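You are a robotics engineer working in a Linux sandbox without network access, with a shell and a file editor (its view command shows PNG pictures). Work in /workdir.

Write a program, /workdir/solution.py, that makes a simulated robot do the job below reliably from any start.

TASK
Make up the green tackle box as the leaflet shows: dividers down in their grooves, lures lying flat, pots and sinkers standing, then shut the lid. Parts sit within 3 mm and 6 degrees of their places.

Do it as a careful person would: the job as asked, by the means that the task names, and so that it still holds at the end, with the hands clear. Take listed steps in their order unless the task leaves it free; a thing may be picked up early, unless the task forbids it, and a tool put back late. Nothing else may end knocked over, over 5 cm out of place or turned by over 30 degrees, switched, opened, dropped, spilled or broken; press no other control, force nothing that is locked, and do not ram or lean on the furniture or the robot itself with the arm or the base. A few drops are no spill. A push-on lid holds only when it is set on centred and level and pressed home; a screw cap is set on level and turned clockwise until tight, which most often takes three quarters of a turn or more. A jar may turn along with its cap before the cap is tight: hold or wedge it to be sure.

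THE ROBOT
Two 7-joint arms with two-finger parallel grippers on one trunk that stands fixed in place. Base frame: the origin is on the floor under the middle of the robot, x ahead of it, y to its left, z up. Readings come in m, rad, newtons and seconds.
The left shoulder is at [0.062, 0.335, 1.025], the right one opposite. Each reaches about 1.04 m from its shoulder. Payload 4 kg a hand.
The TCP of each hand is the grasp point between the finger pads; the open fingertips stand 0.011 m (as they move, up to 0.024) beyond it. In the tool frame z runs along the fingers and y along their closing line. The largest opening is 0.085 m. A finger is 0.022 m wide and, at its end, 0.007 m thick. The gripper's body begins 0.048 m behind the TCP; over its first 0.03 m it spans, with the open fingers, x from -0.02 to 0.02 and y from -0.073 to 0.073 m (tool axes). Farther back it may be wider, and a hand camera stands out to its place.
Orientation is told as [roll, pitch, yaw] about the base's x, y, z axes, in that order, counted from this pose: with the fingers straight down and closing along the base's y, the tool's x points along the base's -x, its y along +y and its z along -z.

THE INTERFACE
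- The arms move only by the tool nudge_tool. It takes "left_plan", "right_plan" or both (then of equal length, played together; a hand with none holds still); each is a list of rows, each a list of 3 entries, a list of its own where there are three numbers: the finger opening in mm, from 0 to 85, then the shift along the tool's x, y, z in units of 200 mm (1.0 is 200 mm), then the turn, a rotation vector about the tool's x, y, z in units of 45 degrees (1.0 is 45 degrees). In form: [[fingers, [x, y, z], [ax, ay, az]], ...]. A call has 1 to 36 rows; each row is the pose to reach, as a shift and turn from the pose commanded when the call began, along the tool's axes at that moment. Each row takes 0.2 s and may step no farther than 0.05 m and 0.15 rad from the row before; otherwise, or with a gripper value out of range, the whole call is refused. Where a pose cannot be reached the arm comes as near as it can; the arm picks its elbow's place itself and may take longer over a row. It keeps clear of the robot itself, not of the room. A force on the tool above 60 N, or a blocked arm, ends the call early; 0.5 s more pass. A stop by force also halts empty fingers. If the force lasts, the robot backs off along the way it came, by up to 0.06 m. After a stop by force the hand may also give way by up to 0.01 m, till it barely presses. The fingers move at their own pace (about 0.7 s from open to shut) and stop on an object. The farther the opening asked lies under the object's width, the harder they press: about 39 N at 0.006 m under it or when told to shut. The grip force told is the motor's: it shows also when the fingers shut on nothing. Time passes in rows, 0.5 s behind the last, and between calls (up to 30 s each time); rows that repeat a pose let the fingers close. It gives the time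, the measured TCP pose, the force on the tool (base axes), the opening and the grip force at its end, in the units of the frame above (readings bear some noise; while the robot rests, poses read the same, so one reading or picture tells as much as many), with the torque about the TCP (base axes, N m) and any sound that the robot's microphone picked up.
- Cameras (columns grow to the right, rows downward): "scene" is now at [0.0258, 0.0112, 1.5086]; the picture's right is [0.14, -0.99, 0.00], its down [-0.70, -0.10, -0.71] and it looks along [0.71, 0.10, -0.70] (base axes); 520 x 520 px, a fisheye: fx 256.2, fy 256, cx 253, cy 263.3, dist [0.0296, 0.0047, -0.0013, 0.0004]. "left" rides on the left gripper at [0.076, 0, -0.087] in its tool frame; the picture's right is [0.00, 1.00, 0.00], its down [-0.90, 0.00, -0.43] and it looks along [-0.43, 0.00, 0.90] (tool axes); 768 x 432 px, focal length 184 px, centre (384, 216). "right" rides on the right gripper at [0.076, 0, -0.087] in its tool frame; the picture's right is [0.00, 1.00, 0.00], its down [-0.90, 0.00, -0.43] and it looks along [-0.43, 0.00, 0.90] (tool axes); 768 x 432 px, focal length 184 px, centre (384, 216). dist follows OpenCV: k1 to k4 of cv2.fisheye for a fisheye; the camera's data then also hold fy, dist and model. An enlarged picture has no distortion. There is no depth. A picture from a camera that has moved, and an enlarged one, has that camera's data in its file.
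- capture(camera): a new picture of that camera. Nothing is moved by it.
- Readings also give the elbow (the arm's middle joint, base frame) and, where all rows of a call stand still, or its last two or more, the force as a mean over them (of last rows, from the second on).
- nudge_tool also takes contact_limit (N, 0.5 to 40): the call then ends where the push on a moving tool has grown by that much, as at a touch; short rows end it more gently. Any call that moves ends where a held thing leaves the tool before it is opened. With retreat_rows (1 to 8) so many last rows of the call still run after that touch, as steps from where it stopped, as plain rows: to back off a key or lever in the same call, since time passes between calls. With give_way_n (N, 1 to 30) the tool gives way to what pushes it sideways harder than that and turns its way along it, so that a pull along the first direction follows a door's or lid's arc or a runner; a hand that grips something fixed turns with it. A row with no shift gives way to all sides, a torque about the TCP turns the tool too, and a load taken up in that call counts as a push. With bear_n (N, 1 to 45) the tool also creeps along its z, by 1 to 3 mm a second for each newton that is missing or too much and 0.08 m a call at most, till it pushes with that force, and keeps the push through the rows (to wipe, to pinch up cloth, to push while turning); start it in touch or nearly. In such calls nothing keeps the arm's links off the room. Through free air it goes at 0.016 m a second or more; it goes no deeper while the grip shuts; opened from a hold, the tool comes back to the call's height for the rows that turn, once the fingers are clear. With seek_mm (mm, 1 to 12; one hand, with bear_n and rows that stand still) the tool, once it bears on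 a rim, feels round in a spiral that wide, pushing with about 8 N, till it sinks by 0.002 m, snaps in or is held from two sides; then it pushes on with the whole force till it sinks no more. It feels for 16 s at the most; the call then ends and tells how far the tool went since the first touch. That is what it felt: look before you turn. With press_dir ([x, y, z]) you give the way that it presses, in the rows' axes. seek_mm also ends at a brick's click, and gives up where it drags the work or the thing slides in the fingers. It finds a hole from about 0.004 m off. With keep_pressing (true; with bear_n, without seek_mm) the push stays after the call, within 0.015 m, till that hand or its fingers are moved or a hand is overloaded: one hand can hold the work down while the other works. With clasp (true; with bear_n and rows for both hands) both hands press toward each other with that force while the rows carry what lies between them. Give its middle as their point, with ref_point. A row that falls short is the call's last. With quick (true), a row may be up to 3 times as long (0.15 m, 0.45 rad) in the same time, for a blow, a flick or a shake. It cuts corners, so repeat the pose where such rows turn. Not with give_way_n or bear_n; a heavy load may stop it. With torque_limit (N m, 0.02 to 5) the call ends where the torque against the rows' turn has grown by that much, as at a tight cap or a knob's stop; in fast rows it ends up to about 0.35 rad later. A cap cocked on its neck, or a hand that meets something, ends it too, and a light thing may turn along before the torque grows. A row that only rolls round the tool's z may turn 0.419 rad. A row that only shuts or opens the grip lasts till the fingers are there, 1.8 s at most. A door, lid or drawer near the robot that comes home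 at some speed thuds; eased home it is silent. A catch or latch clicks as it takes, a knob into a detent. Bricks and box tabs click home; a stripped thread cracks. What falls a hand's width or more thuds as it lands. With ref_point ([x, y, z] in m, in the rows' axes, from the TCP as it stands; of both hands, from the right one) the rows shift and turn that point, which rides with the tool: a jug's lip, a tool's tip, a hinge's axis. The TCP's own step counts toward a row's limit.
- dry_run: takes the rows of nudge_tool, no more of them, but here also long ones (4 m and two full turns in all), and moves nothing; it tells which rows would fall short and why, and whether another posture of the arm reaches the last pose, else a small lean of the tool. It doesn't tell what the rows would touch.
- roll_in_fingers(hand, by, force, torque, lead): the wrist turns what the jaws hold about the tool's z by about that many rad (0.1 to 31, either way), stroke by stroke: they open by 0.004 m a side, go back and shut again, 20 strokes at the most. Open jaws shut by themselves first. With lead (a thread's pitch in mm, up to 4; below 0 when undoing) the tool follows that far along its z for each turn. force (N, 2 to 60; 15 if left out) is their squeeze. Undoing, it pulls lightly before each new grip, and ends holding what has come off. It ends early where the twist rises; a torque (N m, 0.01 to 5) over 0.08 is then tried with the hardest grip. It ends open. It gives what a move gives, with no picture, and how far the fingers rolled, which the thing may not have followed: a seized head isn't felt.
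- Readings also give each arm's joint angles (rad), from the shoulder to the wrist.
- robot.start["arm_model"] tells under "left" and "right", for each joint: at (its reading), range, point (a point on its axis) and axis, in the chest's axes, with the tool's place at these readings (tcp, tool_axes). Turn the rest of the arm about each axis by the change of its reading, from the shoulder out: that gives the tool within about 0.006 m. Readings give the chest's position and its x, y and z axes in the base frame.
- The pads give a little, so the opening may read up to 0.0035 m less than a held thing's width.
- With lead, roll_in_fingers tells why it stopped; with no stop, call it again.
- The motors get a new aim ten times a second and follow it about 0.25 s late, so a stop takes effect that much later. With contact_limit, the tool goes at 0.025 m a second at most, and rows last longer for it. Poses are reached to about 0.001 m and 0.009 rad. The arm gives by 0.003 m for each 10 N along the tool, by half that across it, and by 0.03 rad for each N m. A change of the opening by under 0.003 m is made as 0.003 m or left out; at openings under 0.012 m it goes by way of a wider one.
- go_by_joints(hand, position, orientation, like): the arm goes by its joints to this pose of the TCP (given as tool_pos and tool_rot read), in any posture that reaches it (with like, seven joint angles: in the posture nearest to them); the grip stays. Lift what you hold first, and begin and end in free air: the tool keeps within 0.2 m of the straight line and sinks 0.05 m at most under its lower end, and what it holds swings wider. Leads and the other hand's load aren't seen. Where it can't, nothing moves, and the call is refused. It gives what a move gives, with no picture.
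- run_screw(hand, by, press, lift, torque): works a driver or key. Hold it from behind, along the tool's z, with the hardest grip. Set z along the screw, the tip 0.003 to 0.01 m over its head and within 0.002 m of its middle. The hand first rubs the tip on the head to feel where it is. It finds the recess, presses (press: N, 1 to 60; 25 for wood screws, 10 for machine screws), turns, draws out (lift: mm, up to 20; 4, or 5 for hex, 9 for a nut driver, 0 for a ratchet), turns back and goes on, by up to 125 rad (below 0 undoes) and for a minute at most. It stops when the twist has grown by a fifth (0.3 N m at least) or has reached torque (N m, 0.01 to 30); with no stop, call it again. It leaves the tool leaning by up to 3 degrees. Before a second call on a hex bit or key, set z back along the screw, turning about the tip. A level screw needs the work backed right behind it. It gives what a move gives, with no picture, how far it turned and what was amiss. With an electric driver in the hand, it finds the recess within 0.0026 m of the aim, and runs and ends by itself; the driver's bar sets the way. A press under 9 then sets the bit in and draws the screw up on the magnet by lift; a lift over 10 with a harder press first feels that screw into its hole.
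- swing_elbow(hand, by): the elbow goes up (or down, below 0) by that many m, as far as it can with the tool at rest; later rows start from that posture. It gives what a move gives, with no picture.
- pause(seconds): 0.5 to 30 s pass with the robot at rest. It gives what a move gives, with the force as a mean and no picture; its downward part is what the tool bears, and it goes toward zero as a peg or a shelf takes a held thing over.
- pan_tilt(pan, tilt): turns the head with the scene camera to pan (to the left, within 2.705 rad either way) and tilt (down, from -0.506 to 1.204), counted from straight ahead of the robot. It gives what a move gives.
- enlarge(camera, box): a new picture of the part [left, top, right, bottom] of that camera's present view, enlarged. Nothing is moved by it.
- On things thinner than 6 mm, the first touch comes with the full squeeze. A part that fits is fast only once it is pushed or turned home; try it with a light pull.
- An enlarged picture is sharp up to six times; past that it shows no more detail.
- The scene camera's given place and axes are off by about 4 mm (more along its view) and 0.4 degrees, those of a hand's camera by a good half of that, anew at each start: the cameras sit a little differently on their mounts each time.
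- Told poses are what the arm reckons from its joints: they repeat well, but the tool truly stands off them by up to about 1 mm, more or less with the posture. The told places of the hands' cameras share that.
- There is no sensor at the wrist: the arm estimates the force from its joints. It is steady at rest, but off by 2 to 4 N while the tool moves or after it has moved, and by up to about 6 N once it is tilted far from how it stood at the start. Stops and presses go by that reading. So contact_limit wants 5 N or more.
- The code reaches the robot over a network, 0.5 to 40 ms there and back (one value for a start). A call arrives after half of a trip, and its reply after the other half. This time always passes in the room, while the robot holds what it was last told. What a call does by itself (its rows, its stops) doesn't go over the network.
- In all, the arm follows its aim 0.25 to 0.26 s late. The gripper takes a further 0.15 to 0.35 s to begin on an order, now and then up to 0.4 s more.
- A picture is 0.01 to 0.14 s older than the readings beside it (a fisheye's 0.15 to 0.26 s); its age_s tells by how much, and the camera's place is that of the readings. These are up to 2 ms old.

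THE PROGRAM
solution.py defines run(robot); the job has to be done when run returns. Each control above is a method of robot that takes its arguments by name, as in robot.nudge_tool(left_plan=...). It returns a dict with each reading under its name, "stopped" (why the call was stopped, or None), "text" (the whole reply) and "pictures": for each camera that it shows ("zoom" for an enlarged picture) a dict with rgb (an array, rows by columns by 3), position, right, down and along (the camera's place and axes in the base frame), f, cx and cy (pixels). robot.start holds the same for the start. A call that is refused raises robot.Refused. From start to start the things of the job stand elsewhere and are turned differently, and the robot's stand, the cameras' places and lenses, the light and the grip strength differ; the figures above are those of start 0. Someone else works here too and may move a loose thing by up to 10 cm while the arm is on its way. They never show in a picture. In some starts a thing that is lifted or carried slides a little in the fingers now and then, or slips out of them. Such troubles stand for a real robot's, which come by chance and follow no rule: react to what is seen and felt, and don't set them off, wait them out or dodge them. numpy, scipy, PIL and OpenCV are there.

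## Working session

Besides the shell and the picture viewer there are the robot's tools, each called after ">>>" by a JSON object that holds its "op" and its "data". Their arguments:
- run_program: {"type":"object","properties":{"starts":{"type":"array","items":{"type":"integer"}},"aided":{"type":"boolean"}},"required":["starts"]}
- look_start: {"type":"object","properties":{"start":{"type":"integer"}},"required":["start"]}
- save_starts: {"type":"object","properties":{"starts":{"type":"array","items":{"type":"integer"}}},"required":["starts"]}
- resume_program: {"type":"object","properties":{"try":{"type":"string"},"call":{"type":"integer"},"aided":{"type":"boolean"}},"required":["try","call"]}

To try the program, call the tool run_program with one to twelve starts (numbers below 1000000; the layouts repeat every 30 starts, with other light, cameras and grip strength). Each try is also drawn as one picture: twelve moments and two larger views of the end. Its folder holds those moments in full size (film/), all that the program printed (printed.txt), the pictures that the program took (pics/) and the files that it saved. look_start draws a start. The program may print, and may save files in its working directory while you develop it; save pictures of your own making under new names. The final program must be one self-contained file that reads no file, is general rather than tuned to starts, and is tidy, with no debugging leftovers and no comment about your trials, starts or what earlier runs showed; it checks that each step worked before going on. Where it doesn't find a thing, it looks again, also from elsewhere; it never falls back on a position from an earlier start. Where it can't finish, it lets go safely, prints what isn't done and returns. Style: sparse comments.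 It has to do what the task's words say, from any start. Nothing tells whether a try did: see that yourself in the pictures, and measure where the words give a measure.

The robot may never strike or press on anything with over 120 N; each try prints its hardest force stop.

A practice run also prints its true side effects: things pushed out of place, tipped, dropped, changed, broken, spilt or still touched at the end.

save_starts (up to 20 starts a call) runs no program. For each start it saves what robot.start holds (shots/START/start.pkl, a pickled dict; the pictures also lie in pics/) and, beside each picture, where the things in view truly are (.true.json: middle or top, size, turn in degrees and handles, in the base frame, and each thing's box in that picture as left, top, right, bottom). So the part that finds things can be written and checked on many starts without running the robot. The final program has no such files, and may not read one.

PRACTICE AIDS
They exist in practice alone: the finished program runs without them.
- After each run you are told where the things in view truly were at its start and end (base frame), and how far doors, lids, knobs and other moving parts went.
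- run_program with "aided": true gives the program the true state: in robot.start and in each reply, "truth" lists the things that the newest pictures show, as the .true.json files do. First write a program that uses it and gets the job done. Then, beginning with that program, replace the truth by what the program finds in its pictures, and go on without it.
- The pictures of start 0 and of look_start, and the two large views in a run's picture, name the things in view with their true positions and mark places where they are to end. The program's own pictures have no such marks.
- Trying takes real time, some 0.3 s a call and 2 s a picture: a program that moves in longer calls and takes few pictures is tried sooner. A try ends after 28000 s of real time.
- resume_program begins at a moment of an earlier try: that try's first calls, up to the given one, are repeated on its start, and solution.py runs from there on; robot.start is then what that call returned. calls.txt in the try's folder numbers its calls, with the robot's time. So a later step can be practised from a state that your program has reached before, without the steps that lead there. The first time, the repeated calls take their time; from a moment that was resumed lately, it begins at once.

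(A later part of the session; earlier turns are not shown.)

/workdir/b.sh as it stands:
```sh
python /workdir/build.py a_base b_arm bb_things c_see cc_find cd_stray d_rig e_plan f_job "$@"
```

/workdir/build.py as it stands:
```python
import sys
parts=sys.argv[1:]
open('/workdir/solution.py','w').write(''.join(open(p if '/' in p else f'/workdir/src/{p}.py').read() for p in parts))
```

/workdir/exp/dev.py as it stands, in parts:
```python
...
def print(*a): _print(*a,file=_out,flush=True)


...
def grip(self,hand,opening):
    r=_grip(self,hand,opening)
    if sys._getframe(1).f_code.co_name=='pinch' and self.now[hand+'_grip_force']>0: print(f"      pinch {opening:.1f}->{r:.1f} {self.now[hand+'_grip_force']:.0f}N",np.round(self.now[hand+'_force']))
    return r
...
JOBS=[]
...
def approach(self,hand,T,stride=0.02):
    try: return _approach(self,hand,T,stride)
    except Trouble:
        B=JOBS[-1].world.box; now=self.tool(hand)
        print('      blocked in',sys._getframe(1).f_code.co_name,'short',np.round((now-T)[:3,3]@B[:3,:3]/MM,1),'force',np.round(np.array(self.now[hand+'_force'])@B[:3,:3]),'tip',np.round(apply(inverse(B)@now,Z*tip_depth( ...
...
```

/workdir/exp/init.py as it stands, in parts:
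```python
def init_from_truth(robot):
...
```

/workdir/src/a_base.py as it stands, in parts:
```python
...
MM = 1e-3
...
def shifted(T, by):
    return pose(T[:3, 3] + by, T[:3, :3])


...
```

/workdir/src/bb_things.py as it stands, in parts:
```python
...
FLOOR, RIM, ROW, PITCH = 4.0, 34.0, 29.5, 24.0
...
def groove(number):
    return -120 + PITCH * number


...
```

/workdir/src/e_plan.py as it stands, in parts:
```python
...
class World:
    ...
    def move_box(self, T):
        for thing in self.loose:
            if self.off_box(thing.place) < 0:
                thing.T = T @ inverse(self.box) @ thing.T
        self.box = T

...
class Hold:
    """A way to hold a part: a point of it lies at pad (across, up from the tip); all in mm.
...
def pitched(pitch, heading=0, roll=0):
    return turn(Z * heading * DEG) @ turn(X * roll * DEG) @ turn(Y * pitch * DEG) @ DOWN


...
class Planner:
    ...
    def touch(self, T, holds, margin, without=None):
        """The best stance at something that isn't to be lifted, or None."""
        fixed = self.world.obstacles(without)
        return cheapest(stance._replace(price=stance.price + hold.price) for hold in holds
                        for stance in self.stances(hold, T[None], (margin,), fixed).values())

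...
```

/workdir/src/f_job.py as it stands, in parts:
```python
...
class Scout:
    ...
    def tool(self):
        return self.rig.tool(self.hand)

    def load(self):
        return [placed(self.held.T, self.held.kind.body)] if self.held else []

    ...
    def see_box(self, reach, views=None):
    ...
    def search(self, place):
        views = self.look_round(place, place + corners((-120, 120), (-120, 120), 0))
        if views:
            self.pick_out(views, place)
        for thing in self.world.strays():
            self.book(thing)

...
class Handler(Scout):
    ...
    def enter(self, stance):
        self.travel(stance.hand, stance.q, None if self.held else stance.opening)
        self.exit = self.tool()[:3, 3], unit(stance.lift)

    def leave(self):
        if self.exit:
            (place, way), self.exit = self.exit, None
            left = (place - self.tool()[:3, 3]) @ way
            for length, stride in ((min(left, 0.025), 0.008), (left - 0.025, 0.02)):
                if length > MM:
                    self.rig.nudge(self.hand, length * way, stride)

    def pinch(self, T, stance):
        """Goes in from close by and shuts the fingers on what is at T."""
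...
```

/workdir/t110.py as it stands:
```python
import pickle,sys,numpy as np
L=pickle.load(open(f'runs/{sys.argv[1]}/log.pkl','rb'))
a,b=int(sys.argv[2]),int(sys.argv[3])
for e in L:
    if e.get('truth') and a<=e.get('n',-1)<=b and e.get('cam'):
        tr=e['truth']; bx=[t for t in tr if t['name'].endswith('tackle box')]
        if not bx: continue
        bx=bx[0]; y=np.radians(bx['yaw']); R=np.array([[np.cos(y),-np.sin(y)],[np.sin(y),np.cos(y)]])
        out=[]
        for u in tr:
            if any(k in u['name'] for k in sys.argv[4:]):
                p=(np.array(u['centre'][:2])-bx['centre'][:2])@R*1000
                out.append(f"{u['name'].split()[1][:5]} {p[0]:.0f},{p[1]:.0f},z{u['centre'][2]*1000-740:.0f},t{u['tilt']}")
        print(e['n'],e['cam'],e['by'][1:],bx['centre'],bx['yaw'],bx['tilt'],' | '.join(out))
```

```bash
cd /workdir && python t110.py 064_start242 547 875 sinker | grep -v scene | grep -v look_round | cut -c1-200; python t110.py 064_start237 595 630 sinker | cut -c1-200
```

```text
551 right ['g', 'take'] [0.613, 0.034, 0.757] 32.0 0 sinke -186,-153,z13,t0 | sinke -220,-123,z13,t0 | sinke -62,-386,z13,t0
553 right ['g', 'take'] [0.613, 0.034, 0.757] 32.0 0 sinke -186,-153,z13,t0 | sinke -220,-123,z13,t0 | sinke -62,-386,z13,t0
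567 right ['put', 'g'] [0.613, 0.034, 0.757] 32.0 0 sinke -186,-153,z13,t0 | sinke -220,-123,z13,t0 | sinke 85,30,z103,t0
569 right ['put', 'g'] [0.613, 0.034, 0.757] 32.0 0 sinke -186,-153,z13,t0 | sinke -220,-123,z13,t0 | sinke 85,30,z54,t0
579 right ['verify', 'put'] [0.613, 0.034, 0.757] 32.0 0 sinke -186,-153,z13,t0 | sinke -220,-123,z13,t0 | sinke 84,29,z17,t0
580 right ['g', 'verify'] [0.613, 0.034, 0.757] 32.0 0 sinke -186,-153,z13,t0 | sinke -220,-123,z13,t0 | sinke 84,29,z17,t0
584 left ['g', 'take'] [0.613, 0.034, 0.757] 32.0 0 sinke -186,-153,z13,t0 | sinke -220,-123,z13,t0 | sinke 84,29,z17,t0
586 left ['g', 'take'] [0.613, 0.034, 0.757] 32.0 0 sinke -186,-153,z13,t0 | sinke -220,-123,z13,t0 | sinke 84,29,z17,t0
625 left ['pick_out', 'inspect'] [0.613, 0.034, 0.757] 32.0 0 sinke -186,-153,z13,t0 | sinke -78,-258,z7,t101 | sinke 84,29,z17,t0
634 left ['pick_out', 'inspect'] [0.613, 0.034, 0.757] 32.0 0 sinke -186,-153,z13,t0 | sinke -78,-258,z7,t101 | sinke 84,29,z17,t0
646 right ['confirm', 'g'] [0.613, 0.034, 0.757] 32.0 0 sinke -186,-153,z13,t0 | sinke -78,-258,z7,t101 | sinke 84,29,z17,t0
650 left ['g', 'take'] [0.613, 0.034, 0.757] 32.0 0 sinke -186,-153,z13,t0 | sinke -78,-258,z7,t101 | sinke 84,29,z17,t0
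652 left ['g', 'take'] [0.613, 0.034, 0.757] 32.0 0 sinke -186,-153,z13,t0 | sinke -78,-258,z7,t101 | sinke 84,29,z17,t0
680 right ['confirm', 'g'] [0.613, 0.034, 0.757] 32.0 0 sinke -132,-121,z8,t90 | sinke -78,-258,z7,t101 | sinke 84,29,z17,t0
683 right ['g', 'take'] [0.613, 0.034, 0.757] 32.0 0 sinke -132,-121,z8,t90 | sinke -78,-258,z7,t101 | sinke 84,29,z17,t0
685 right ['g', 'take'] [0.613, 0.034, 0.757] 32.0 0 sinke -132,-121,z8,t90 | sinke -78,-258,z7,t101 | sinke 84,29,z17,t0
707 right ['g', 'verify'] [0.613, 0.034, 0.757] 32.0 0 sinke -132,-121,z8,t90 | sinke -110,-255,z13,t0 | sinke 84,29,z17,t0
711 left ['g', 'take'] [0.613, 0.034, 0.757] 32.0 0 sinke -132,-121,z8,t90 | sinke -110,-255,z13,t0 | sinke 84,29,z17,t0
713 left ['g', 'take'] [0.613, 0.034, 0.757] 32.0 0 sinke -132,-121,z8,t90 | sinke -110,-255,z13,t0 | sinke 84,29,z17,t0
739 right ['confirm', 'g'] [0.613, 0.034, 0.757] 32.0 0 sinke -132,-121,z8,t90 | sinke -67,-180,z7,t101 | sinke 84,29,z17,t0
743 right ['g', 'take'] [0.613, 0.034, 0.757] 32.0 0 sinke -132,-121,z8,t90 | sinke -67,-180,z7,t101 | sinke 84,29,z17,t0
745 right ['g', 'take'] [0.613, 0.034, 0.757] 32.0 0 sinke -132,-121,z8,t90 | sinke -67,-180,z7,t101 | sinke 84,29,z17,t0
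775 right ['g', 'take'] [0.613, 0.034, 0.757] 32.0 0 sinke -178,-164,z13,t0 | sinke -67,-180,z7,t101 | sinke 84,29,z17,t0
777 right ['g', 'take'] [0.613, 0.034, 0.757] 32.0 0 sinke -178,-164,z13,t0 | sinke -67,-180,z7,t101 | sinke 84,29,z17,t0
795 right ['put', 'g'] [0.613, 0.034, 0.757] 32.0 0 sinke 109,29,z103,t0 | sinke -67,-180,z7,t101 | sinke 84,29,z17,t0
797 right ['put', 'g'] [0.613, 0.034, 0.757] 32.0 0 sinke 109,31,z55,t0 | sinke -67,-180,z7,t101 | sinke 84,29,z17,t0
807 right ['verify', 'put'] [0.613, 0.034, 0.757] 32.0 0 sinke 109,32,z17,t0 | sinke -67,-180,z7,t101 | sinke 84,29,z17,t0
808 right ['g', 'verify'] [0.613, 0.034, 0.757] 32.0 0 sinke 109,32,z17,t0 | sinke -67,-180,z7,t101 | sinke 84,29,z17,t0
812 right ['g', 'take'] [0.613, 0.034, 0.757] 32.0 0 sinke 109,32,z17,t0 | sinke -67,-180,z7,t101 | sinke 84,29,z17,t0
814 right ['g', 'take'] [0.613, 0.034, 0.757] 32.0 0 sinke 109,32,z17,t0 | sinke -67,-180,z7,t101 | sinke 84,29,z17,t0
839 right ['g', 'verify'] [0.613, 0.034, 0.757] 32.0 0 sinke 109,32,z17,t0 | sinke -165,-174,z13,t0 | sinke 84,29,z17,t0
844 right ['g', 'take'] [0.613, 0.034, 0.757] 32.0 0 sinke 109,32,z17,t0 | sinke -165,-174,z13,t0 | sinke 84,29,z17,t0
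846 right ['g', 'take'] [0.613, 0.034, 0.757] 32.0 0 sinke 109,32,z17,t0 | sinke -165,-174,z13,t0 | sinke 84,29,z17,t0
857 right ['put', 'g'] [0.613, 0.034, 0.757] 32.0 0 sinke 109,32,z17,t0 | sinke -110,-28,z102,t0 | sinke 84,29,z17,t0
859 right ['put', 'g'] [0.613, 0.034, 0.757] 32.0 0 sinke 109,32,z17,t0 | sinke -109,-30,z54,t0 | sinke 84,29,z17,t0
869 right ['verify', 'put'] [0.613, 0.034, 0.757] 32.0 0 sinke 109,32,z17,t0 | sinke -109,-26,z17,t0 | sinke 84,29,z17,t0
870 right ['g', 'verify'] [0.613, 0.034, 0.757] 32.0 0 sinke 109,32,z17,t0 | sinke -109,-26,z17,t0 | sinke 84,29,z17,t0
595 right ['g', 'verify'] [0.561, 0.042, 0.757] 89.0 0 sinke -279,30,z7,t101 | sinke 83,30,z17,t0 | sinke -240,-100,z13,t0
599 right ['g', 'take'] [0.561, 0.042, 0.757] 89.0 0 sinke -279,30,z7,t101 | sinke 83,30,z17,t0 | sinke -240,-100,z13,t0
601 right ['g', 'take'] [0.561, 0.042, 0.757] 89.0 0 sinke -279,30,z7,t101 | sinke 83,30,z17,t0 | sinke -240,-100,z13,t0
616 right ['put', 'g'] [0.561, 0.042, 0.757] 89.0 0 sinke -279,30,z7,t101 | sinke 83,30,z17,t0 | sinke 108,30,z103,t0
618 right ['put', 'g'] [0.561, 0.042, 0.757] 89.0 0 sinke -279,30,z7,t101 | sinke 83,30,z17,t0 | sinke 108,31,z57,t0
627 right ['verify', 'put'] [0.561, 0.042, 0.757] 89.0 0 sinke -279,30,z7,t101 | sinke 83,30,z17,t0 | sinke 108,34,z17,t0
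628 right ['g', 'verify'] [0.561, 0.042, 0.757] 89.0 0 sinke -279,30,z7,t101 | sinke 83,30,z17,t0 | sinke 108,34,z17,t0
```

```bash
cd /workdir && cat > t111.py <<'E'
import glob,re,numpy as np
R=[]
for f in sorted(glob.glob('runs/0[4-9]*/log.txt')):
    L=open(f).read().split('\n'); slips=sum('left the tool' in l and 'Looking' in l for l in L)
    for i,l in enumerate(L):
        if ' put ' in l and 'w16.3 o20.3' in l:
            pin=[x for x in L[max(0,i-3):i] if 'pinch' in x]
            for m in L[i+1:i+5]:
                if m.startswith('[') or 'Looking' in m: break
                g=re.search(r'book (\d+) \[\s*(\S+)\s+(\S+)',m)
                if g: R.append((f[5:-8],l.split()[3],int(g[1]),float(g[2]),float(g[3]),slips,l.split()[4],pin[0].strip() if pin else '')); break
a=np.array([r[3:5] for r in R]); print(len(R),a.mean(0),a.std(0)); d=np.hypot(*a.T); print(np.histogram(d,[0,1,1.5,2,2.5,3,4,30]))
for h in('left','right'):
  for s in (12,13,14):
    b=np.array([r[3:5] for r in R if r[1]==h and r[2]==s]); print(h,s,len(b),b.mean(0).round(2),b.std(0).round(2))
for r in R:
    if np.hypot(r[3],r[4])>1.6: print(r)
E
python t111.py
```

```text
151 [-0.00927152  0.09933775] [0.60246195 0.92475139]
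(array([93, 36, 13,  6,  2,  1,  0]), array([ 0. ,  1. ,  1.5,  2. ,  2.5,  3. ,  4. , 30. ]))
left 12 14 [-0.01 -0.11] [0.41 1.09]
left 13 15 [-0.15  0.45] [0.45 0.54]
left 14 20 [ 0.22 -0.07] [0.49 0.82]
right 12 40 [-0.07  0.03] [0.6  0.78]
right 13 35 [-0.23  0.16] [0.66 1.07]
right 14 27 [0.28 0.17] [0.59 0.99]
('042_start128', 'right', 13, -1.0, 1.3, 2, 'p3.4', 'pinch 10.8->16.3 16N [ 1.  0. -2.]')
('042_start129', 'right', 14, 1.5, 1.9, 0, 'p2.9', 'pinch 10.8->16.3 20N [1. 2. 1.]')
('042_start130', 'right', 12, 0.8, -2.2, 0, 'p3.1', 'pinch 10.8->16.3 18N [ 1. -4. -1.]')
('042_start131', 'right', 13, -1.3, -1.3, 1, 'p3.3', 'pinch 10.8->16.3 17N [ 0. -2.  0.]')
('048_start137', 'right', 12, -1.6, -0.4, 0, 'p3.3', 'pinch 10.8->16.1 20N [-2. -1.  4.]')
('049_start145', 'left', 13, -0.6, 1.6, 6, 'p3.6', 'pinch 10.8->16.4 22N [ 0. -1. -2.]')
('049_start149', 'right', 12, 0.0, 1.9, 0, 'p3.3', 'pinch 10.8->16.4 19N [-2. -1.  2.]')
('049_start154', 'right', 14, -1.5, -0.6, 0, 'p3.4', 'pinch 10.8->16.6 26N [-0. -1.  0.]')
('051_start158', 'left', 12, -0.5, -1.6, 0, 'p3.6', 'pinch 10.8->16.0 18N [-0.  4. -0.]')
('059_start209', 'left', 14, 0.9, 2.3, 3, 'p2.8', 'pinch 10.8->16.4 17N [-2. -2. -0.]')
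('059_start211', 'right', 14, 0.8, -1.8, 0, 'p2.9', 'pinch 10.8->16.4 17N [1. 1. 2.]')
('059_start212', 'left', 12, 0.1, 2.0, 0, 'p3.4', 'pinch 10.8->16.3 20N [-1.  0.  4.]')
('059_start215', 'left', 12, -0.4, -2.2, 0, 'p3.6', 'pinch 10.8->16.0 26N [ 1.  2. -0.]')
('059_start216', 'right', 14, 0.7, -1.8, 2, 'p3.0', 'pinch 10.8->16.3 16N [-2. -0. -2.]')
('064_start235', 'right', 13, -0.5, -1.6, 0, 'p3.4', 'pinch 10.8->16.4 19N [ 2. -2. -1.]')
('064_start237', 'right', 13, -0.7, 3.8, 3, 'p3.5', 'pinch 10.8->16.4 25N [-0.  0.  2.]')
('064_start237', 'right', 13, 0.6, 2.0, 3, 'p3.5', 'pinch 10.8->16.4 26N [-0.  0.  2.]')
('064_start237', 'left', 14, -0.0, -1.8, 3, 'p3.3', 'pinch 10.8->16.1 26N [-3. -2.  1.]')
('064_start242', 'right', 13, 0.1, 2.7, 5, 'p3.6', 'pinch 10.8->16.3 21N [-2. -3. -2.]')
('064_start242', 'right', 14, -0.4, 2.7, 5, 'p3.5', 'pinch 10.8->16.3 22N [ 1. -5.  0.]')
```

```bash
cd /workdir && grep -A8 "coax" runs/064_start211/log.txt | grep -v locate | cut -c1-200 | head -60; sed -n 699,711p runs/064_start211/calls.txt; python t110.py 064_start211 698 720 shot | cut -c1-200 | head; ls runs/064_start211/ runs/064_start211/film | head -30
```

```text
[698 1000s] coax yellow shot pot@[0.621 0.086 0.757] box[ 2. 37. 17.] left p0.5 w0 o0 lean0 [-0.007  0.002  0.   ] 
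      see q0.77 [-0.8  0.4] t0
   [705 1048s] stopped in row 9 (left hand): touch
[710 1054s] inspect
--
[793 1329s] coax yellow shot pot@[0.621 0.086 0.757] box[ 2. 36. 17.] left p0.5 w0 o0 lean0 [-0.007  0.002  0.   ] 
      see q0.80 [-0.7  0.3] t0
   [802 1374s] stopped in row 9 (left hand): touch
[807 1379s] inspect
--
[890 1645s] coax yellow shot pot@[0.621 0.086 0.757] box[ 2. 37. 17.] left p0.5 w0 o0 lean0 [-0.007  0.002  0.   ] 
      see q0.80 [-1.5  0. ] t0
   [898 1670s] stopped in row 9 (left hand): touch
[903 1676s] inspect
--
[935 1802s] coax yellow shot pot@[0.623 0.086 0.757] box[ 2. 37. 17.] left p0.5 w0 o0 lean0 [-0.007  0.002  0.   ] 
      see q0.80 [-1.7 -0. ] t0
   [946 1828s] stopped in row 9 (left hand): touch
[951 1834s] inspect
--
[1044 2128s] coax yellow shot pot@[0.622 0.086 0.757] box[ 2. 37. 17.] left p0.5 w0 o0 lean0 [-0.007  0.002  0.   ] 
      see q0.79 [-1.5  0.3] t0
   [1051 2166s] stopped in row 9 (left hand): touch
[1056 2172s] inspect
699 1032.9 s go_by_joints
700 1034.4 s nudge_tool
701 1042.9 s go_by_joints
702 1042.9 s enlarge
703 1043.0 s enlarge
704 1045.3 s nudge_tool
705 1047.7 s nudge_tool
706 1048.8 s nudge_tool
707 1050.0 s nudge_tool
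708 1051.1 s nudge_tool
709 1052.4 s nudge_tool
710 1053.5 s nudge_tool
711 1055.4 s nudge_tool
698 right ['pick_out', 'inspect'] [0.586, 0.087, 0.757] -87.0 0 shot 3,36,z17,t0
702 left ['coax', 'g'] [0.586, 0.087, 0.757] -87.0 0 shot 3,36,z17,t0
703 left ['g', 'coax'] [0.586, 0.087, 0.757] -87.0 0 shot 3,36,z17,t0
713 left ['look_round', 'inspect'] [0.586, 0.087, 0.757] -87.0 0 shot 3,36,z17,t0
715 left ['look_round', 'inspect'] [0.586, 0.087, 0.757] -87.0 0 shot 3,36,z17,t0
717 left ['look_round', 'inspect'] [0.586, 0.087, 0.757] -87.0 0 shot 3,36,z17,t0
719 left ['look_round', 'inspect'] [0.586, 0.087, 0.757] -87.0 0 shot 3,36,z17,t0
runs/064_start211/:
calls.txt
film
film.png
log.pkl
log.txt
pics
printed.txt
solution.py

runs/064_start211/film:
00_0s.png
01_67s.png
02_123s.png
03_229s.png
04_349s.png
05_537s.png
06_799s.png
07_1000s.png
08_1278s.png
09_1687s.png
10_2104s.png
11_2439s.png
```

```bash
cd /workdir && for f in runs/0[3-6]*/log.txt; do awk -v f=$f '/ put /{n++} /draw_box/{if(n>6) print f, n, $0}' $f; done | cut -c1-120; python - <<'E'
import pickle,numpy as np
L=pickle.load(open('/workdir/runs/064_start211/log.pkl','rb'))
for e in L:
    if e.get('n') in (500,502,605,607): print(e['n'],{k:np.round(v,3) for k,v in e['read'].items() if k.startswith(e['cam'])})
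E
```

```text
runs/030_start24/log.txt 7 [218 302s] draw_box [ 0.022 -0.038  0.   ]
runs/038_start121/log.txt 14 [422 544s] draw_box [-0.044  0.     0.   ]
runs/038_start121/log.txt 14 [492 656s] draw_box [-0.044  0.     0.   ]
runs/038_start121/log.txt 15 [611 812s] draw_box [ 0.088 -0.    -0.   ]
runs/038_start124/log.txt 9 [295 419s] draw_box [ 0.    -0.044  0.   ]
runs/048_start134/log.txt 17 [726 1031s] draw_box [-0.044  0.     0.   ]
runs/049_start151/log.txt 15 [569 794s] draw_box [-0.077  0.     0.   ]
runs/049_start151/log.txt 16 [738 1012s] draw_box [ 0.077 -0.    -0.   ]
runs/049_start154/log.txt 9 [345 432s] draw_box [-0.022 -0.038  0.   ]
runs/059_start211/log.txt 14 [472 578s] draw_box [-0.077  0.     0.   ]
runs/059_start211/log.txt 14       blocked in draw_box short [ 2.1 23.2 -0.8] force [ 0. -2.  1.] tip [  80.9 -111.    2
runs/059_start214/log.txt 9 [366 467s] draw_box [ 0.    -0.044  0.   ]
runs/064_start211/log.txt 14 [496 614s] draw_box [-0.077  0.     0.   ]
runs/064_start211/log.txt 16 [602 786s] draw_box [ 0.077 -0.001 -0.   ]
500 {'left_tool_pos': array([ 0.535, -0.   ,  0.86 ]), 'left_tool_rot': array([0.002, 0.   , 1.636]), 'left_force': array([ 0.9, -0.1,  0.3]), 'left_torque': array([-0.02,  0.27,  0.12]), 'left_width': np.float64(0.015), 'left_grip_force': np.float64(0.0), 'left_joint angles': array([ 0.607,  0.799,  0.005,  1.264, -0.003,  1.079,  0.904]), 'left_elbow': array([0.311, 0.162, 1.318])}
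502 {'left_tool_pos': array([ 0.533, -0.001,  0.816]), 'left_tool_rot': array([0.   , 0.002, 1.636]), 'left_force': array([0.2, 0.6, 1.2]), 'left_torque': array([-0.02,  0.1 ,  0.26]), 'left_width': np.float64(0.015), 'left_grip_force': np.float64(0.0), 'left_joint angles': array([ 0.606,  0.853,  0.   ,  1.312, -0.002,  0.976,  0.901]), 'left_elbow': array([0.323, 0.154, 1.302]), "left joints allow a turn about the tool's z of": array([ 2.793, -4.538])}
605 {'right_tool_pos': array([0.453, 0.096, 0.861]), 'right_tool_rot': array([ 0.002,  0.004, -1.51 ]), 'right_force': array([0.8, 2.3, 0.5]), 'right_torque': array([-0.19,  0.01,  0.06]), 'right_width': np.float64(0.015), 'right_grip_force': np.float64(0.1), 'right_joint angles': array([ 0.806,  0.798, -0.031,  1.265,  0.024,  1.075,  0.791]), 'right_elbow': array([ 0.272, -0.116,  1.319])}
607 {'right_tool_pos': array([0.451, 0.096, 0.815]), 'right_tool_rot': array([ 0.002, -0.005, -1.512]), 'right_force': array([1. , 1.8, 1.6]), 'right_torque': array([-0.34, -0.05,  0.1 ]), 'right_width': np.float64(0.015), 'right_grip_force': np.float64(0.2), 'right_joint angles': array([ 0.812,  0.859, -0.031,  1.304,  0.035,  0.984,  0.78 ]), 'right_elbow': array([ 0.283, -0.103,  1.3  ]), "right joints allow a turn about the tool's z of": array([ 4.538, -2.793])}
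```

```bash
cd /workdir && cat exp/init.py exp/x.py; cat t50.py | head -60
```

```text
def init_from_truth(robot):
    job=Job(robot)
    for h in HANDS: job.calibrate(h)
    job.survey(); robot.capture(camera='scene'); w=job.world; w.loose=[t for t in w.loose if not w.racked(t) and w.off_box(t.place)>0 and t.quality>0.6]
    t=[t for t in robot.truth if t['name'].endswith('tackle box')][0]; w.box[:2,3]=t['centre'][:2]
    for s,(k,r,n) in enumerate(LEAFLET):
        if any(k.name in u['name'] and np.linalg.norm(u['centre'][:2]-w.seat(s)[:2,3])<0.008 for u in robot.truth):
            w.packed[s]=inverse(w.box)@w.seat(s)
            if k.form=='lure':
                u=robot.things(k.name)[0]
                if np.cos(u['yaw']*DEG-yaw_of(w.box))<0: w.packed[s]=w.packed[s]@pose(rot=turn(Z*np.pi))
    job.prepared=True; print('packed',sorted(w.packed)); return job
def _run_rest(job):
    upset=False
    while not job.shut:
        try:
            if upset: job.regroup()
            upset=False; job.step()
        except Trouble as e: print('Looking again',e); job.count("x",None,16); upset=True
    job.withdraw()
def main(robot):
    global TMAX
    job=Job(robot); rig=job.rig; w=job.world
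    for h in HANDS: job.calibrate(h)
    job.survey(); w.loose=[t for t in w.loose if not w.racked(t)]; w.loose+=[Thing(DIVIDER,w.rack@s) for s in RACK_SLOTS[:4]]; w.packed[0]=inverse(w.box)@w.seat(0); job.inspect()
    job.prepared=True; TMAX=750
    try: _run_rest(job)
    except Stuck as e: print(e)
from t33 import *
def world0(run):
    d=[e for e in pickle.load(open(f'runs/{run}/log.pkl','rb')) if 'world0' in e][0]['world0']; w=World()
    for k in 'front wall box lid rack cards'.split(): setattr(w,k,d[k])
    w.loose=[Thing([k for k in KINDS if k.name==n][0],T) for n,T in d['loose']]; return w
if __name__=='__main__':
    w=world0('030_start24'); P=Planner(FakeRig(),w)
    print(w.front,w.wall,w.box[:2,3],yaw_of(w.box)/DEG,w.lid/DEG,[(c[:2,3].round(2),round(yaw_of(c)/DEG)) for c in w.cards])
    print([(t.kind.name,t.place.round(3)) for t in w.loose if not P.gets(t)],[s for s in range(15) if not P.ahead(s).reaches(s)])
    cov=[t for t in w.loose if not P.gets(t)]
    for T in P.box_places(unit(w.box[:3,3]-cov[0].place),0.046):
        Q=P.supposing(box=T); print((T-w.box)[:2,3].round(3),[Q.gets(t) for t in cov],[s for s in range(15) if not Q.ahead(s).reaches(s)],bool(Q.lid_way()))
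def world_at(run,n):
    L=pickle.load(open(f'runs/{run}/log.pkl','rb')); last=0; out=None
    for e in L:
        last=e.get('n',last)
        if 'round' in e and last<=n: out=e
    d=out['world']; w=World()
    for k in 'front wall box lid rack cards packed'.split(): setattr(w,k,d[k])
    w.loose=[Thing([k for k in KINDS if k.name==n][0],T,sure=s) for n,T,s in d['loose']]; return w,out
```

```bash
cd /workdir && cat > exp/x.py <<'E'
def state(robot,tag):
    robot.capture(camera='scene'); tr=robot.truth
    bx=[t for t in tr if t['name'].endswith('tackle box')][0]; y=np.radians(bx['yaw']); R=np.array([[np.cos(y),-np.sin(y)],[np.sin(y),np.cos(y)]])
    out=[]
    for u in tr:
        p=(np.array(u['centre'][:2])-bx['centre'][:2])@R*1000
        if any(k in u['name'] for k in('lure','pot','sinker')) and abs(p[1])<60: out.append(f"{u['name'].split()[1][:3]} {p[0]:.0f},{p[1]:.0f},t{u['tilt']}")
    h=JOBS[-1].hand
    print('STATE',tag,bx['centre'],bx['yaw'],bx['tilt'],np.round(robot.last[h+'_force']),np.round(robot.last[h+'_torque'],2),'|'.join(out))
def main(robot):
    job=init_from_truth(robot); rig=job.rig; w=job.world
    for by,stride,squeeze,lift,nums in ((-.06,1.5,5.5,0,(4.5,)),(.06,1.5,5.5,0,(4.5,)),(-.06,4,5.5,0,(4.5,)),(.06,4,5.5,0,(4.5,)),(-.06,1.5,5.5,0,(8.5,)),(.06,1.5,5.5,0,(8.5,)),(-.06,4,5.5,0,(8.5,)),(.06,4,5.5,0,(8.5,))):
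        holds=[Hold((groove(number), -57.5, RIM), pitched(pitch, heading), 7, (0, 7),squeeze=squeeze) for number in nums for pitch in (0, 25, -25) for heading in (0, 180)]
        stance=job.planner.touch(w.box,holds,8)
        print('TRIAL',by,stride,squeeze,lift,nums,stance and stance.hand)
        if stance is None: continue
        job.enter(stance); job.see_box(14*MM); rig.approach(job.hand, shifted(w.box @ stance.hold.tool, 0.35 * stance.lift)); job.see_box(2*MM)
        state(robot,'before')
        job.pinch(w.box,stance); state(robot,'pinched')
        start=job.tool()
        for k in (1,2):
            rig.approach(job.hand,shifted(start,by*k/2*X),stride*MM); state(robot,'drawn')
        w.move_box(shifted(w.box,(job.tool()-start)[:3,3]*[1,1,0])); job.box_measured=False
        rig.grip(job.hand,stance.opening); state(robot,'opened')
        job.leave()
E
sh b.sh exp/dev.py exp/init.py exp/x.py
```

```text
(no output)
```

>>> {"op": "resume_program", "data": {"try": "064_start211", "call": 496, "aided": true}}

```text
start 211: the program ran to its end; ended at 710 s after 96 calls; force stops 0; side effects: tb base is still touched; picture: runs/065_start211/film.png
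truly, at the start (base frame, m): green tackle box middle [0.587, 0.086, 0.757], turned -86.0 degrees; box divider middle [0.401, 0.455, 0.761], turned -73.0 degrees; box divider middle [0.411, 0.422, 0.761], turned -73.0 degrees; box divider middle [0.421, 0.39, 0.761], turned -73.0 degrees; box divider middle [0.432, 0.357, 0.761], turned -73.0 degrees; box divider middle [0.442, 0.325, 0.761], turned -73.0 degrees; box divider middle [0.452, 0.293, 0.761], turned -73.0 degrees; green minnow lure middle [0.439, 0.173, 0.748], turned 144.0 degrees; white popper lure middle [0.625, 0.279, 0.748], turned 89.0 degrees; orange crank lure middle [0.605, 0.481, 0.748], turned 121.0 degrees; yellow shot pot middle [0.764, -0.03, 0.753], turned 116.0 degrees; blue swivel pot middle [0.626, -0.321, 0.753], turned 155.0 degrees; red bead pot middle [0.698, 0.079, 0.753], turned -2.0 degrees; bell sinker middle [0.445, 0.09, 0.753], turned -84.0 degrees; bell sinker middle [0.627, -0.261, 0.753], turned -31.0 degrees; bell sinker middle [0.626, -0.074, 0.753], turned -127.0 degrees
truly, at the end (base frame, m): green tackle box middle [0.563, 0.087, 0.757], turned -86.0 degrees; box divider middle [0.53, 0.133, 0.759], turned -86.0 degrees; box divider middle [0.536, 0.061, 0.759], turned -86.0 degrees; box divider middle [0.527, 0.181, 0.759], turned -86.0 degrees; box divider middle [0.598, 0.017, 0.759], turned 94.0 degrees; box divider middle [0.591, 0.113, 0.759], turned 94.0 degrees; green minnow lure middle [0.586, 0.16, 0.751], turned 88.0 degrees; white popper lure middle [0.54, 0.012, 0.752], turned 94.0 degrees; orange crank lure middle [0.533, 0.096, 0.752], turned 93.0 degrees; yellow shot pot middle [0.595, 0.089, 0.757], turned 98.0 degrees; blue swivel pot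 middle [0.6, 0.041, 0.757], turned 153.0 degrees; red bead pot middle [0.698, 0.079, 0.753], turned -2.0 degrees; bell sinker middle [0.529, 0.196, 0.757], turned -138.0 degrees; tackle box lid middle [0.662, 0.095, 0.825], turned to 125.0 degrees (shut 0.0, open 125.0); divider holder middle [0.426, 0.374, 0.747], turned -73.0 degrees; leaflet middle [0.879, 0.3, 0.873], turned -90.0 degrees
truly, parts that move: tackle box lid turns from 0 (shut) to 125 (open) degrees: 125 at the start, 125 to 125 on the way, 125 at the end
```

```bash
cd /workdir && cut -c1-260 runs/065_start211/log.txt
```

```text
cal left 0.91 [ 76.6  -1.6 -83.2]
cal right 0.9 [ 73.9   0.7 -83.8]
[13 630s] survey
      stock True missing ['green minnow', 'blue swivel pot'] lid 125 whi0.26 ora0.35 red0.41 yel0.46 sin0.41 sin0.40 sin0.39
packed [0, 3, 4, 5, 6, 7, 8, 9, 10, 14]
TRIAL -0.06 1.5 5.5 0 (4.5,) right
STATE before [0.587, 0.087, 0.757] -86.0 0 [0. 1. 1.] [-0.17 -0.12  0.09] min -71,29,t3|pop 72,-29,t3|cra -11,-30,t3|sho 0,29,t0|swi 48,30,t0|sin -109,-28,t0
      pinch 1.5->6.0 26N [-0.  4.  1.]
STATE pinched [0.586, 0.087, 0.757] -86.0 0 [-0.  4.  1.] [-0.49 -0.17  0.1 ] min -71,30,t3|pop 72,-28,t3|cra -11,-29,t3|sho 0,30,t0|swi 48,31,t0|sin -109,-27,t0
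STATE drawn [0.557, 0.087, 0.757] -86.0 0 [ 1.  2. -1.] [-0.14 -0.2   0.04] min -71,30,t3|pop 72,-28,t3|cra -12,-29,t3|sho 0,30,t0|swi 48,30,t0|sin -109,-27,t0
STATE drawn [0.526, 0.086, 0.757] -86.0 0 [3. 1. 1.] [ 0.15 -0.11 -0.05] min -72,30,t3|pop 72,-28,t3|cra -12,-29,t3|sho 0,30,t0|swi 48,30,t0|sin -109,-27,t0
STATE opened [0.526, 0.086, 0.757] -86.0 0 [1. 0. 1.] [ 0.02  0.   -0.03] min -72,30,t3|pop 72,-28,t3|cra -12,-29,t3|sho 0,30,t0|swi 48,30,t0|sin -109,-27,t0
TRIAL 0.06 1.5 5.5 0 (4.5,) right
STATE before [0.526, 0.086, 0.757] -86.0 0 [-1.  0.  1.] [-0.04 -0.29 -0.07] min -72,30,t3|pop 72,-28,t3|cra -12,-29,t3|sho 0,30,t0|swi 48,30,t0|sin -109,-27,t0
      pinch 1.5->6.0 26N [-0.  1.  2.]
STATE pinched [0.526, 0.086, 0.757] -86.0 0 [-0.  1.  2.] [-0.12 -0.29  0.09] min -72,30,t3|pop 72,-28,t3|cra -12,-29,t3|sho 0,30,t0|swi 48,30,t0|sin -109,-27,t0
STATE drawn [0.555, 0.088, 0.757] -86.0 0 [-3.  1.  1.] [-0.15  0.06  0.13] min -71,29,t3|pop 72,-29,t3|cra -11,-30,t3|sho 0,29,t0|swi 49,29,t0|sin -109,-27,t0
STATE drawn [0.586, 0.086, 0.757] -86.0 0 [-4.  2.  3.] [-0.46 -0.21  0.05] min -72,30,t3|pop 72,-28,t3|cra -12,-29,t3|sho -1,30,t0|swi 48,30,t0|sin -110,-27,t0
STATE opened [0.586, 0.086, 0.757] -86.0 0 [1. 1. 2.] [-0.18  0.07  0.02] min -72,30,t3|pop 72,-28,t3|cra -12,-29,t3|sho -1,30,t0|swi 48,30,t0|sin -110,-27,t0
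TRIAL -0.06 4 5.5 0 (4.5,) right
STATE before [0.586, 0.086, 0.757] -86.0 0 [-1.  1.  0.] [-0.14 -0.2   0.14] min -72,30,t3|pop 72,-28,t3|cra -12,-29,t3|sho -1,30,t0|swi 48,30,t0|sin -110,-27,t0
      pinch 1.5->6.0 26N [0. 2. 2.]
STATE pinched [0.586, 0.086, 0.757] -86.0 0 [0. 2. 2.] [-0.24 -0.23  0.11] min -71,26,t26|pop 72,-28,t3|cra -12,-30,t3|sho -1,30,t0|swi 48,30,t0|sin -110,-27,t0
STATE drawn [0.558, 0.086, 0.757] -86.0 0 [4. 1. 2.] [-0.01  0.09 -0.03] min -71,27,t25|pop 73,-28,t3|cra -11,-30,t3|sho 0,31,t0|swi 47,33,t0|sin -110,-26,t0
STATE drawn [0.526, 0.087, 0.757] -86.0 0 [4. 2. 2.] [-0.22 -0.1   0.11] min -70,28,t25|pop 74,-28,t3|cra -11,-30,t3|sho 0,32,t0|swi 48,34,t0|sin -110,-25,t0
STATE opened [0.525, 0.087, 0.757] -86.0 0 [1. 2. 2.] [-0.1   0.2   0.09] min -70,28,t25|pop 74,-28,t3|cra -11,-30,t3|sho 0,32,t0|swi 48,34,t0|sin -110,-25,t0
TRIAL 0.06 4 5.5 0 (4.5,) right
STATE before [0.525, 0.087, 0.757] -86.0 0 [0. 2. 2.] [-0.38 -0.06  0.04] min -70,28,t25|pop 74,-28,t3|cra -11,-30,t3|sho 0,32,t0|swi 48,34,t0|sin -110,-25,t0
      pinch 1.5->6.0 26N [0. 2. 2.]
STATE pinched [0.525, 0.087, 0.757] -86.0 0 [0. 2. 2.] [-0.44  0.04 -0.18] min -70,28,t25|pop 74,-28,t3|cra -11,-30,t3|sho 0,32,t0|swi 48,34,t0|sin -110,-25,t0
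STATE drawn [0.554, 0.088, 0.757] -86.0 0 [-4.  2.  1.] [-0.48 -0.19 -0.02] min -71,28,t25|pop 73,-27,t3|cra -11,-30,t3|sho 0,32,t0|swi 48,34,t0|sin -111,-25,t0
   [94 710s] stopped in row 4 (right hand): touch
      blocked in main short [ -1.6 -22.4   0.4] force [-0.  1. -0.] tip [ -8.8 -20.3  26.8] w 6.0
Traceback (most recent call last):
  File "solution.py", line 2674, in run
    main(robot); report(robot,JOBS[-1])
    ~~~~^^^^^^^
  File "solution.py", line 2730, in main
    rig.approach(job.hand,shifted(start,by*k/2*X),stride*MM); state(robot,'drawn')
    ~~~~~~~~~~~~^^^^^^^^^^^^^^^^^^^^^^^^^^^^^^^^^^^^^^^^^^^^
  File "solution.py", line 2684, in approach
    try: return _approach(self,hand,T,stride)
                ~~~~~~~~~^^^^^^^^^^^^^^^^^^^^
  File "solution.py", line 1073, in approach
    raise Trouble("something is in the fingers' way")
<run_path>.Trouble: something is in the fingers' way
```

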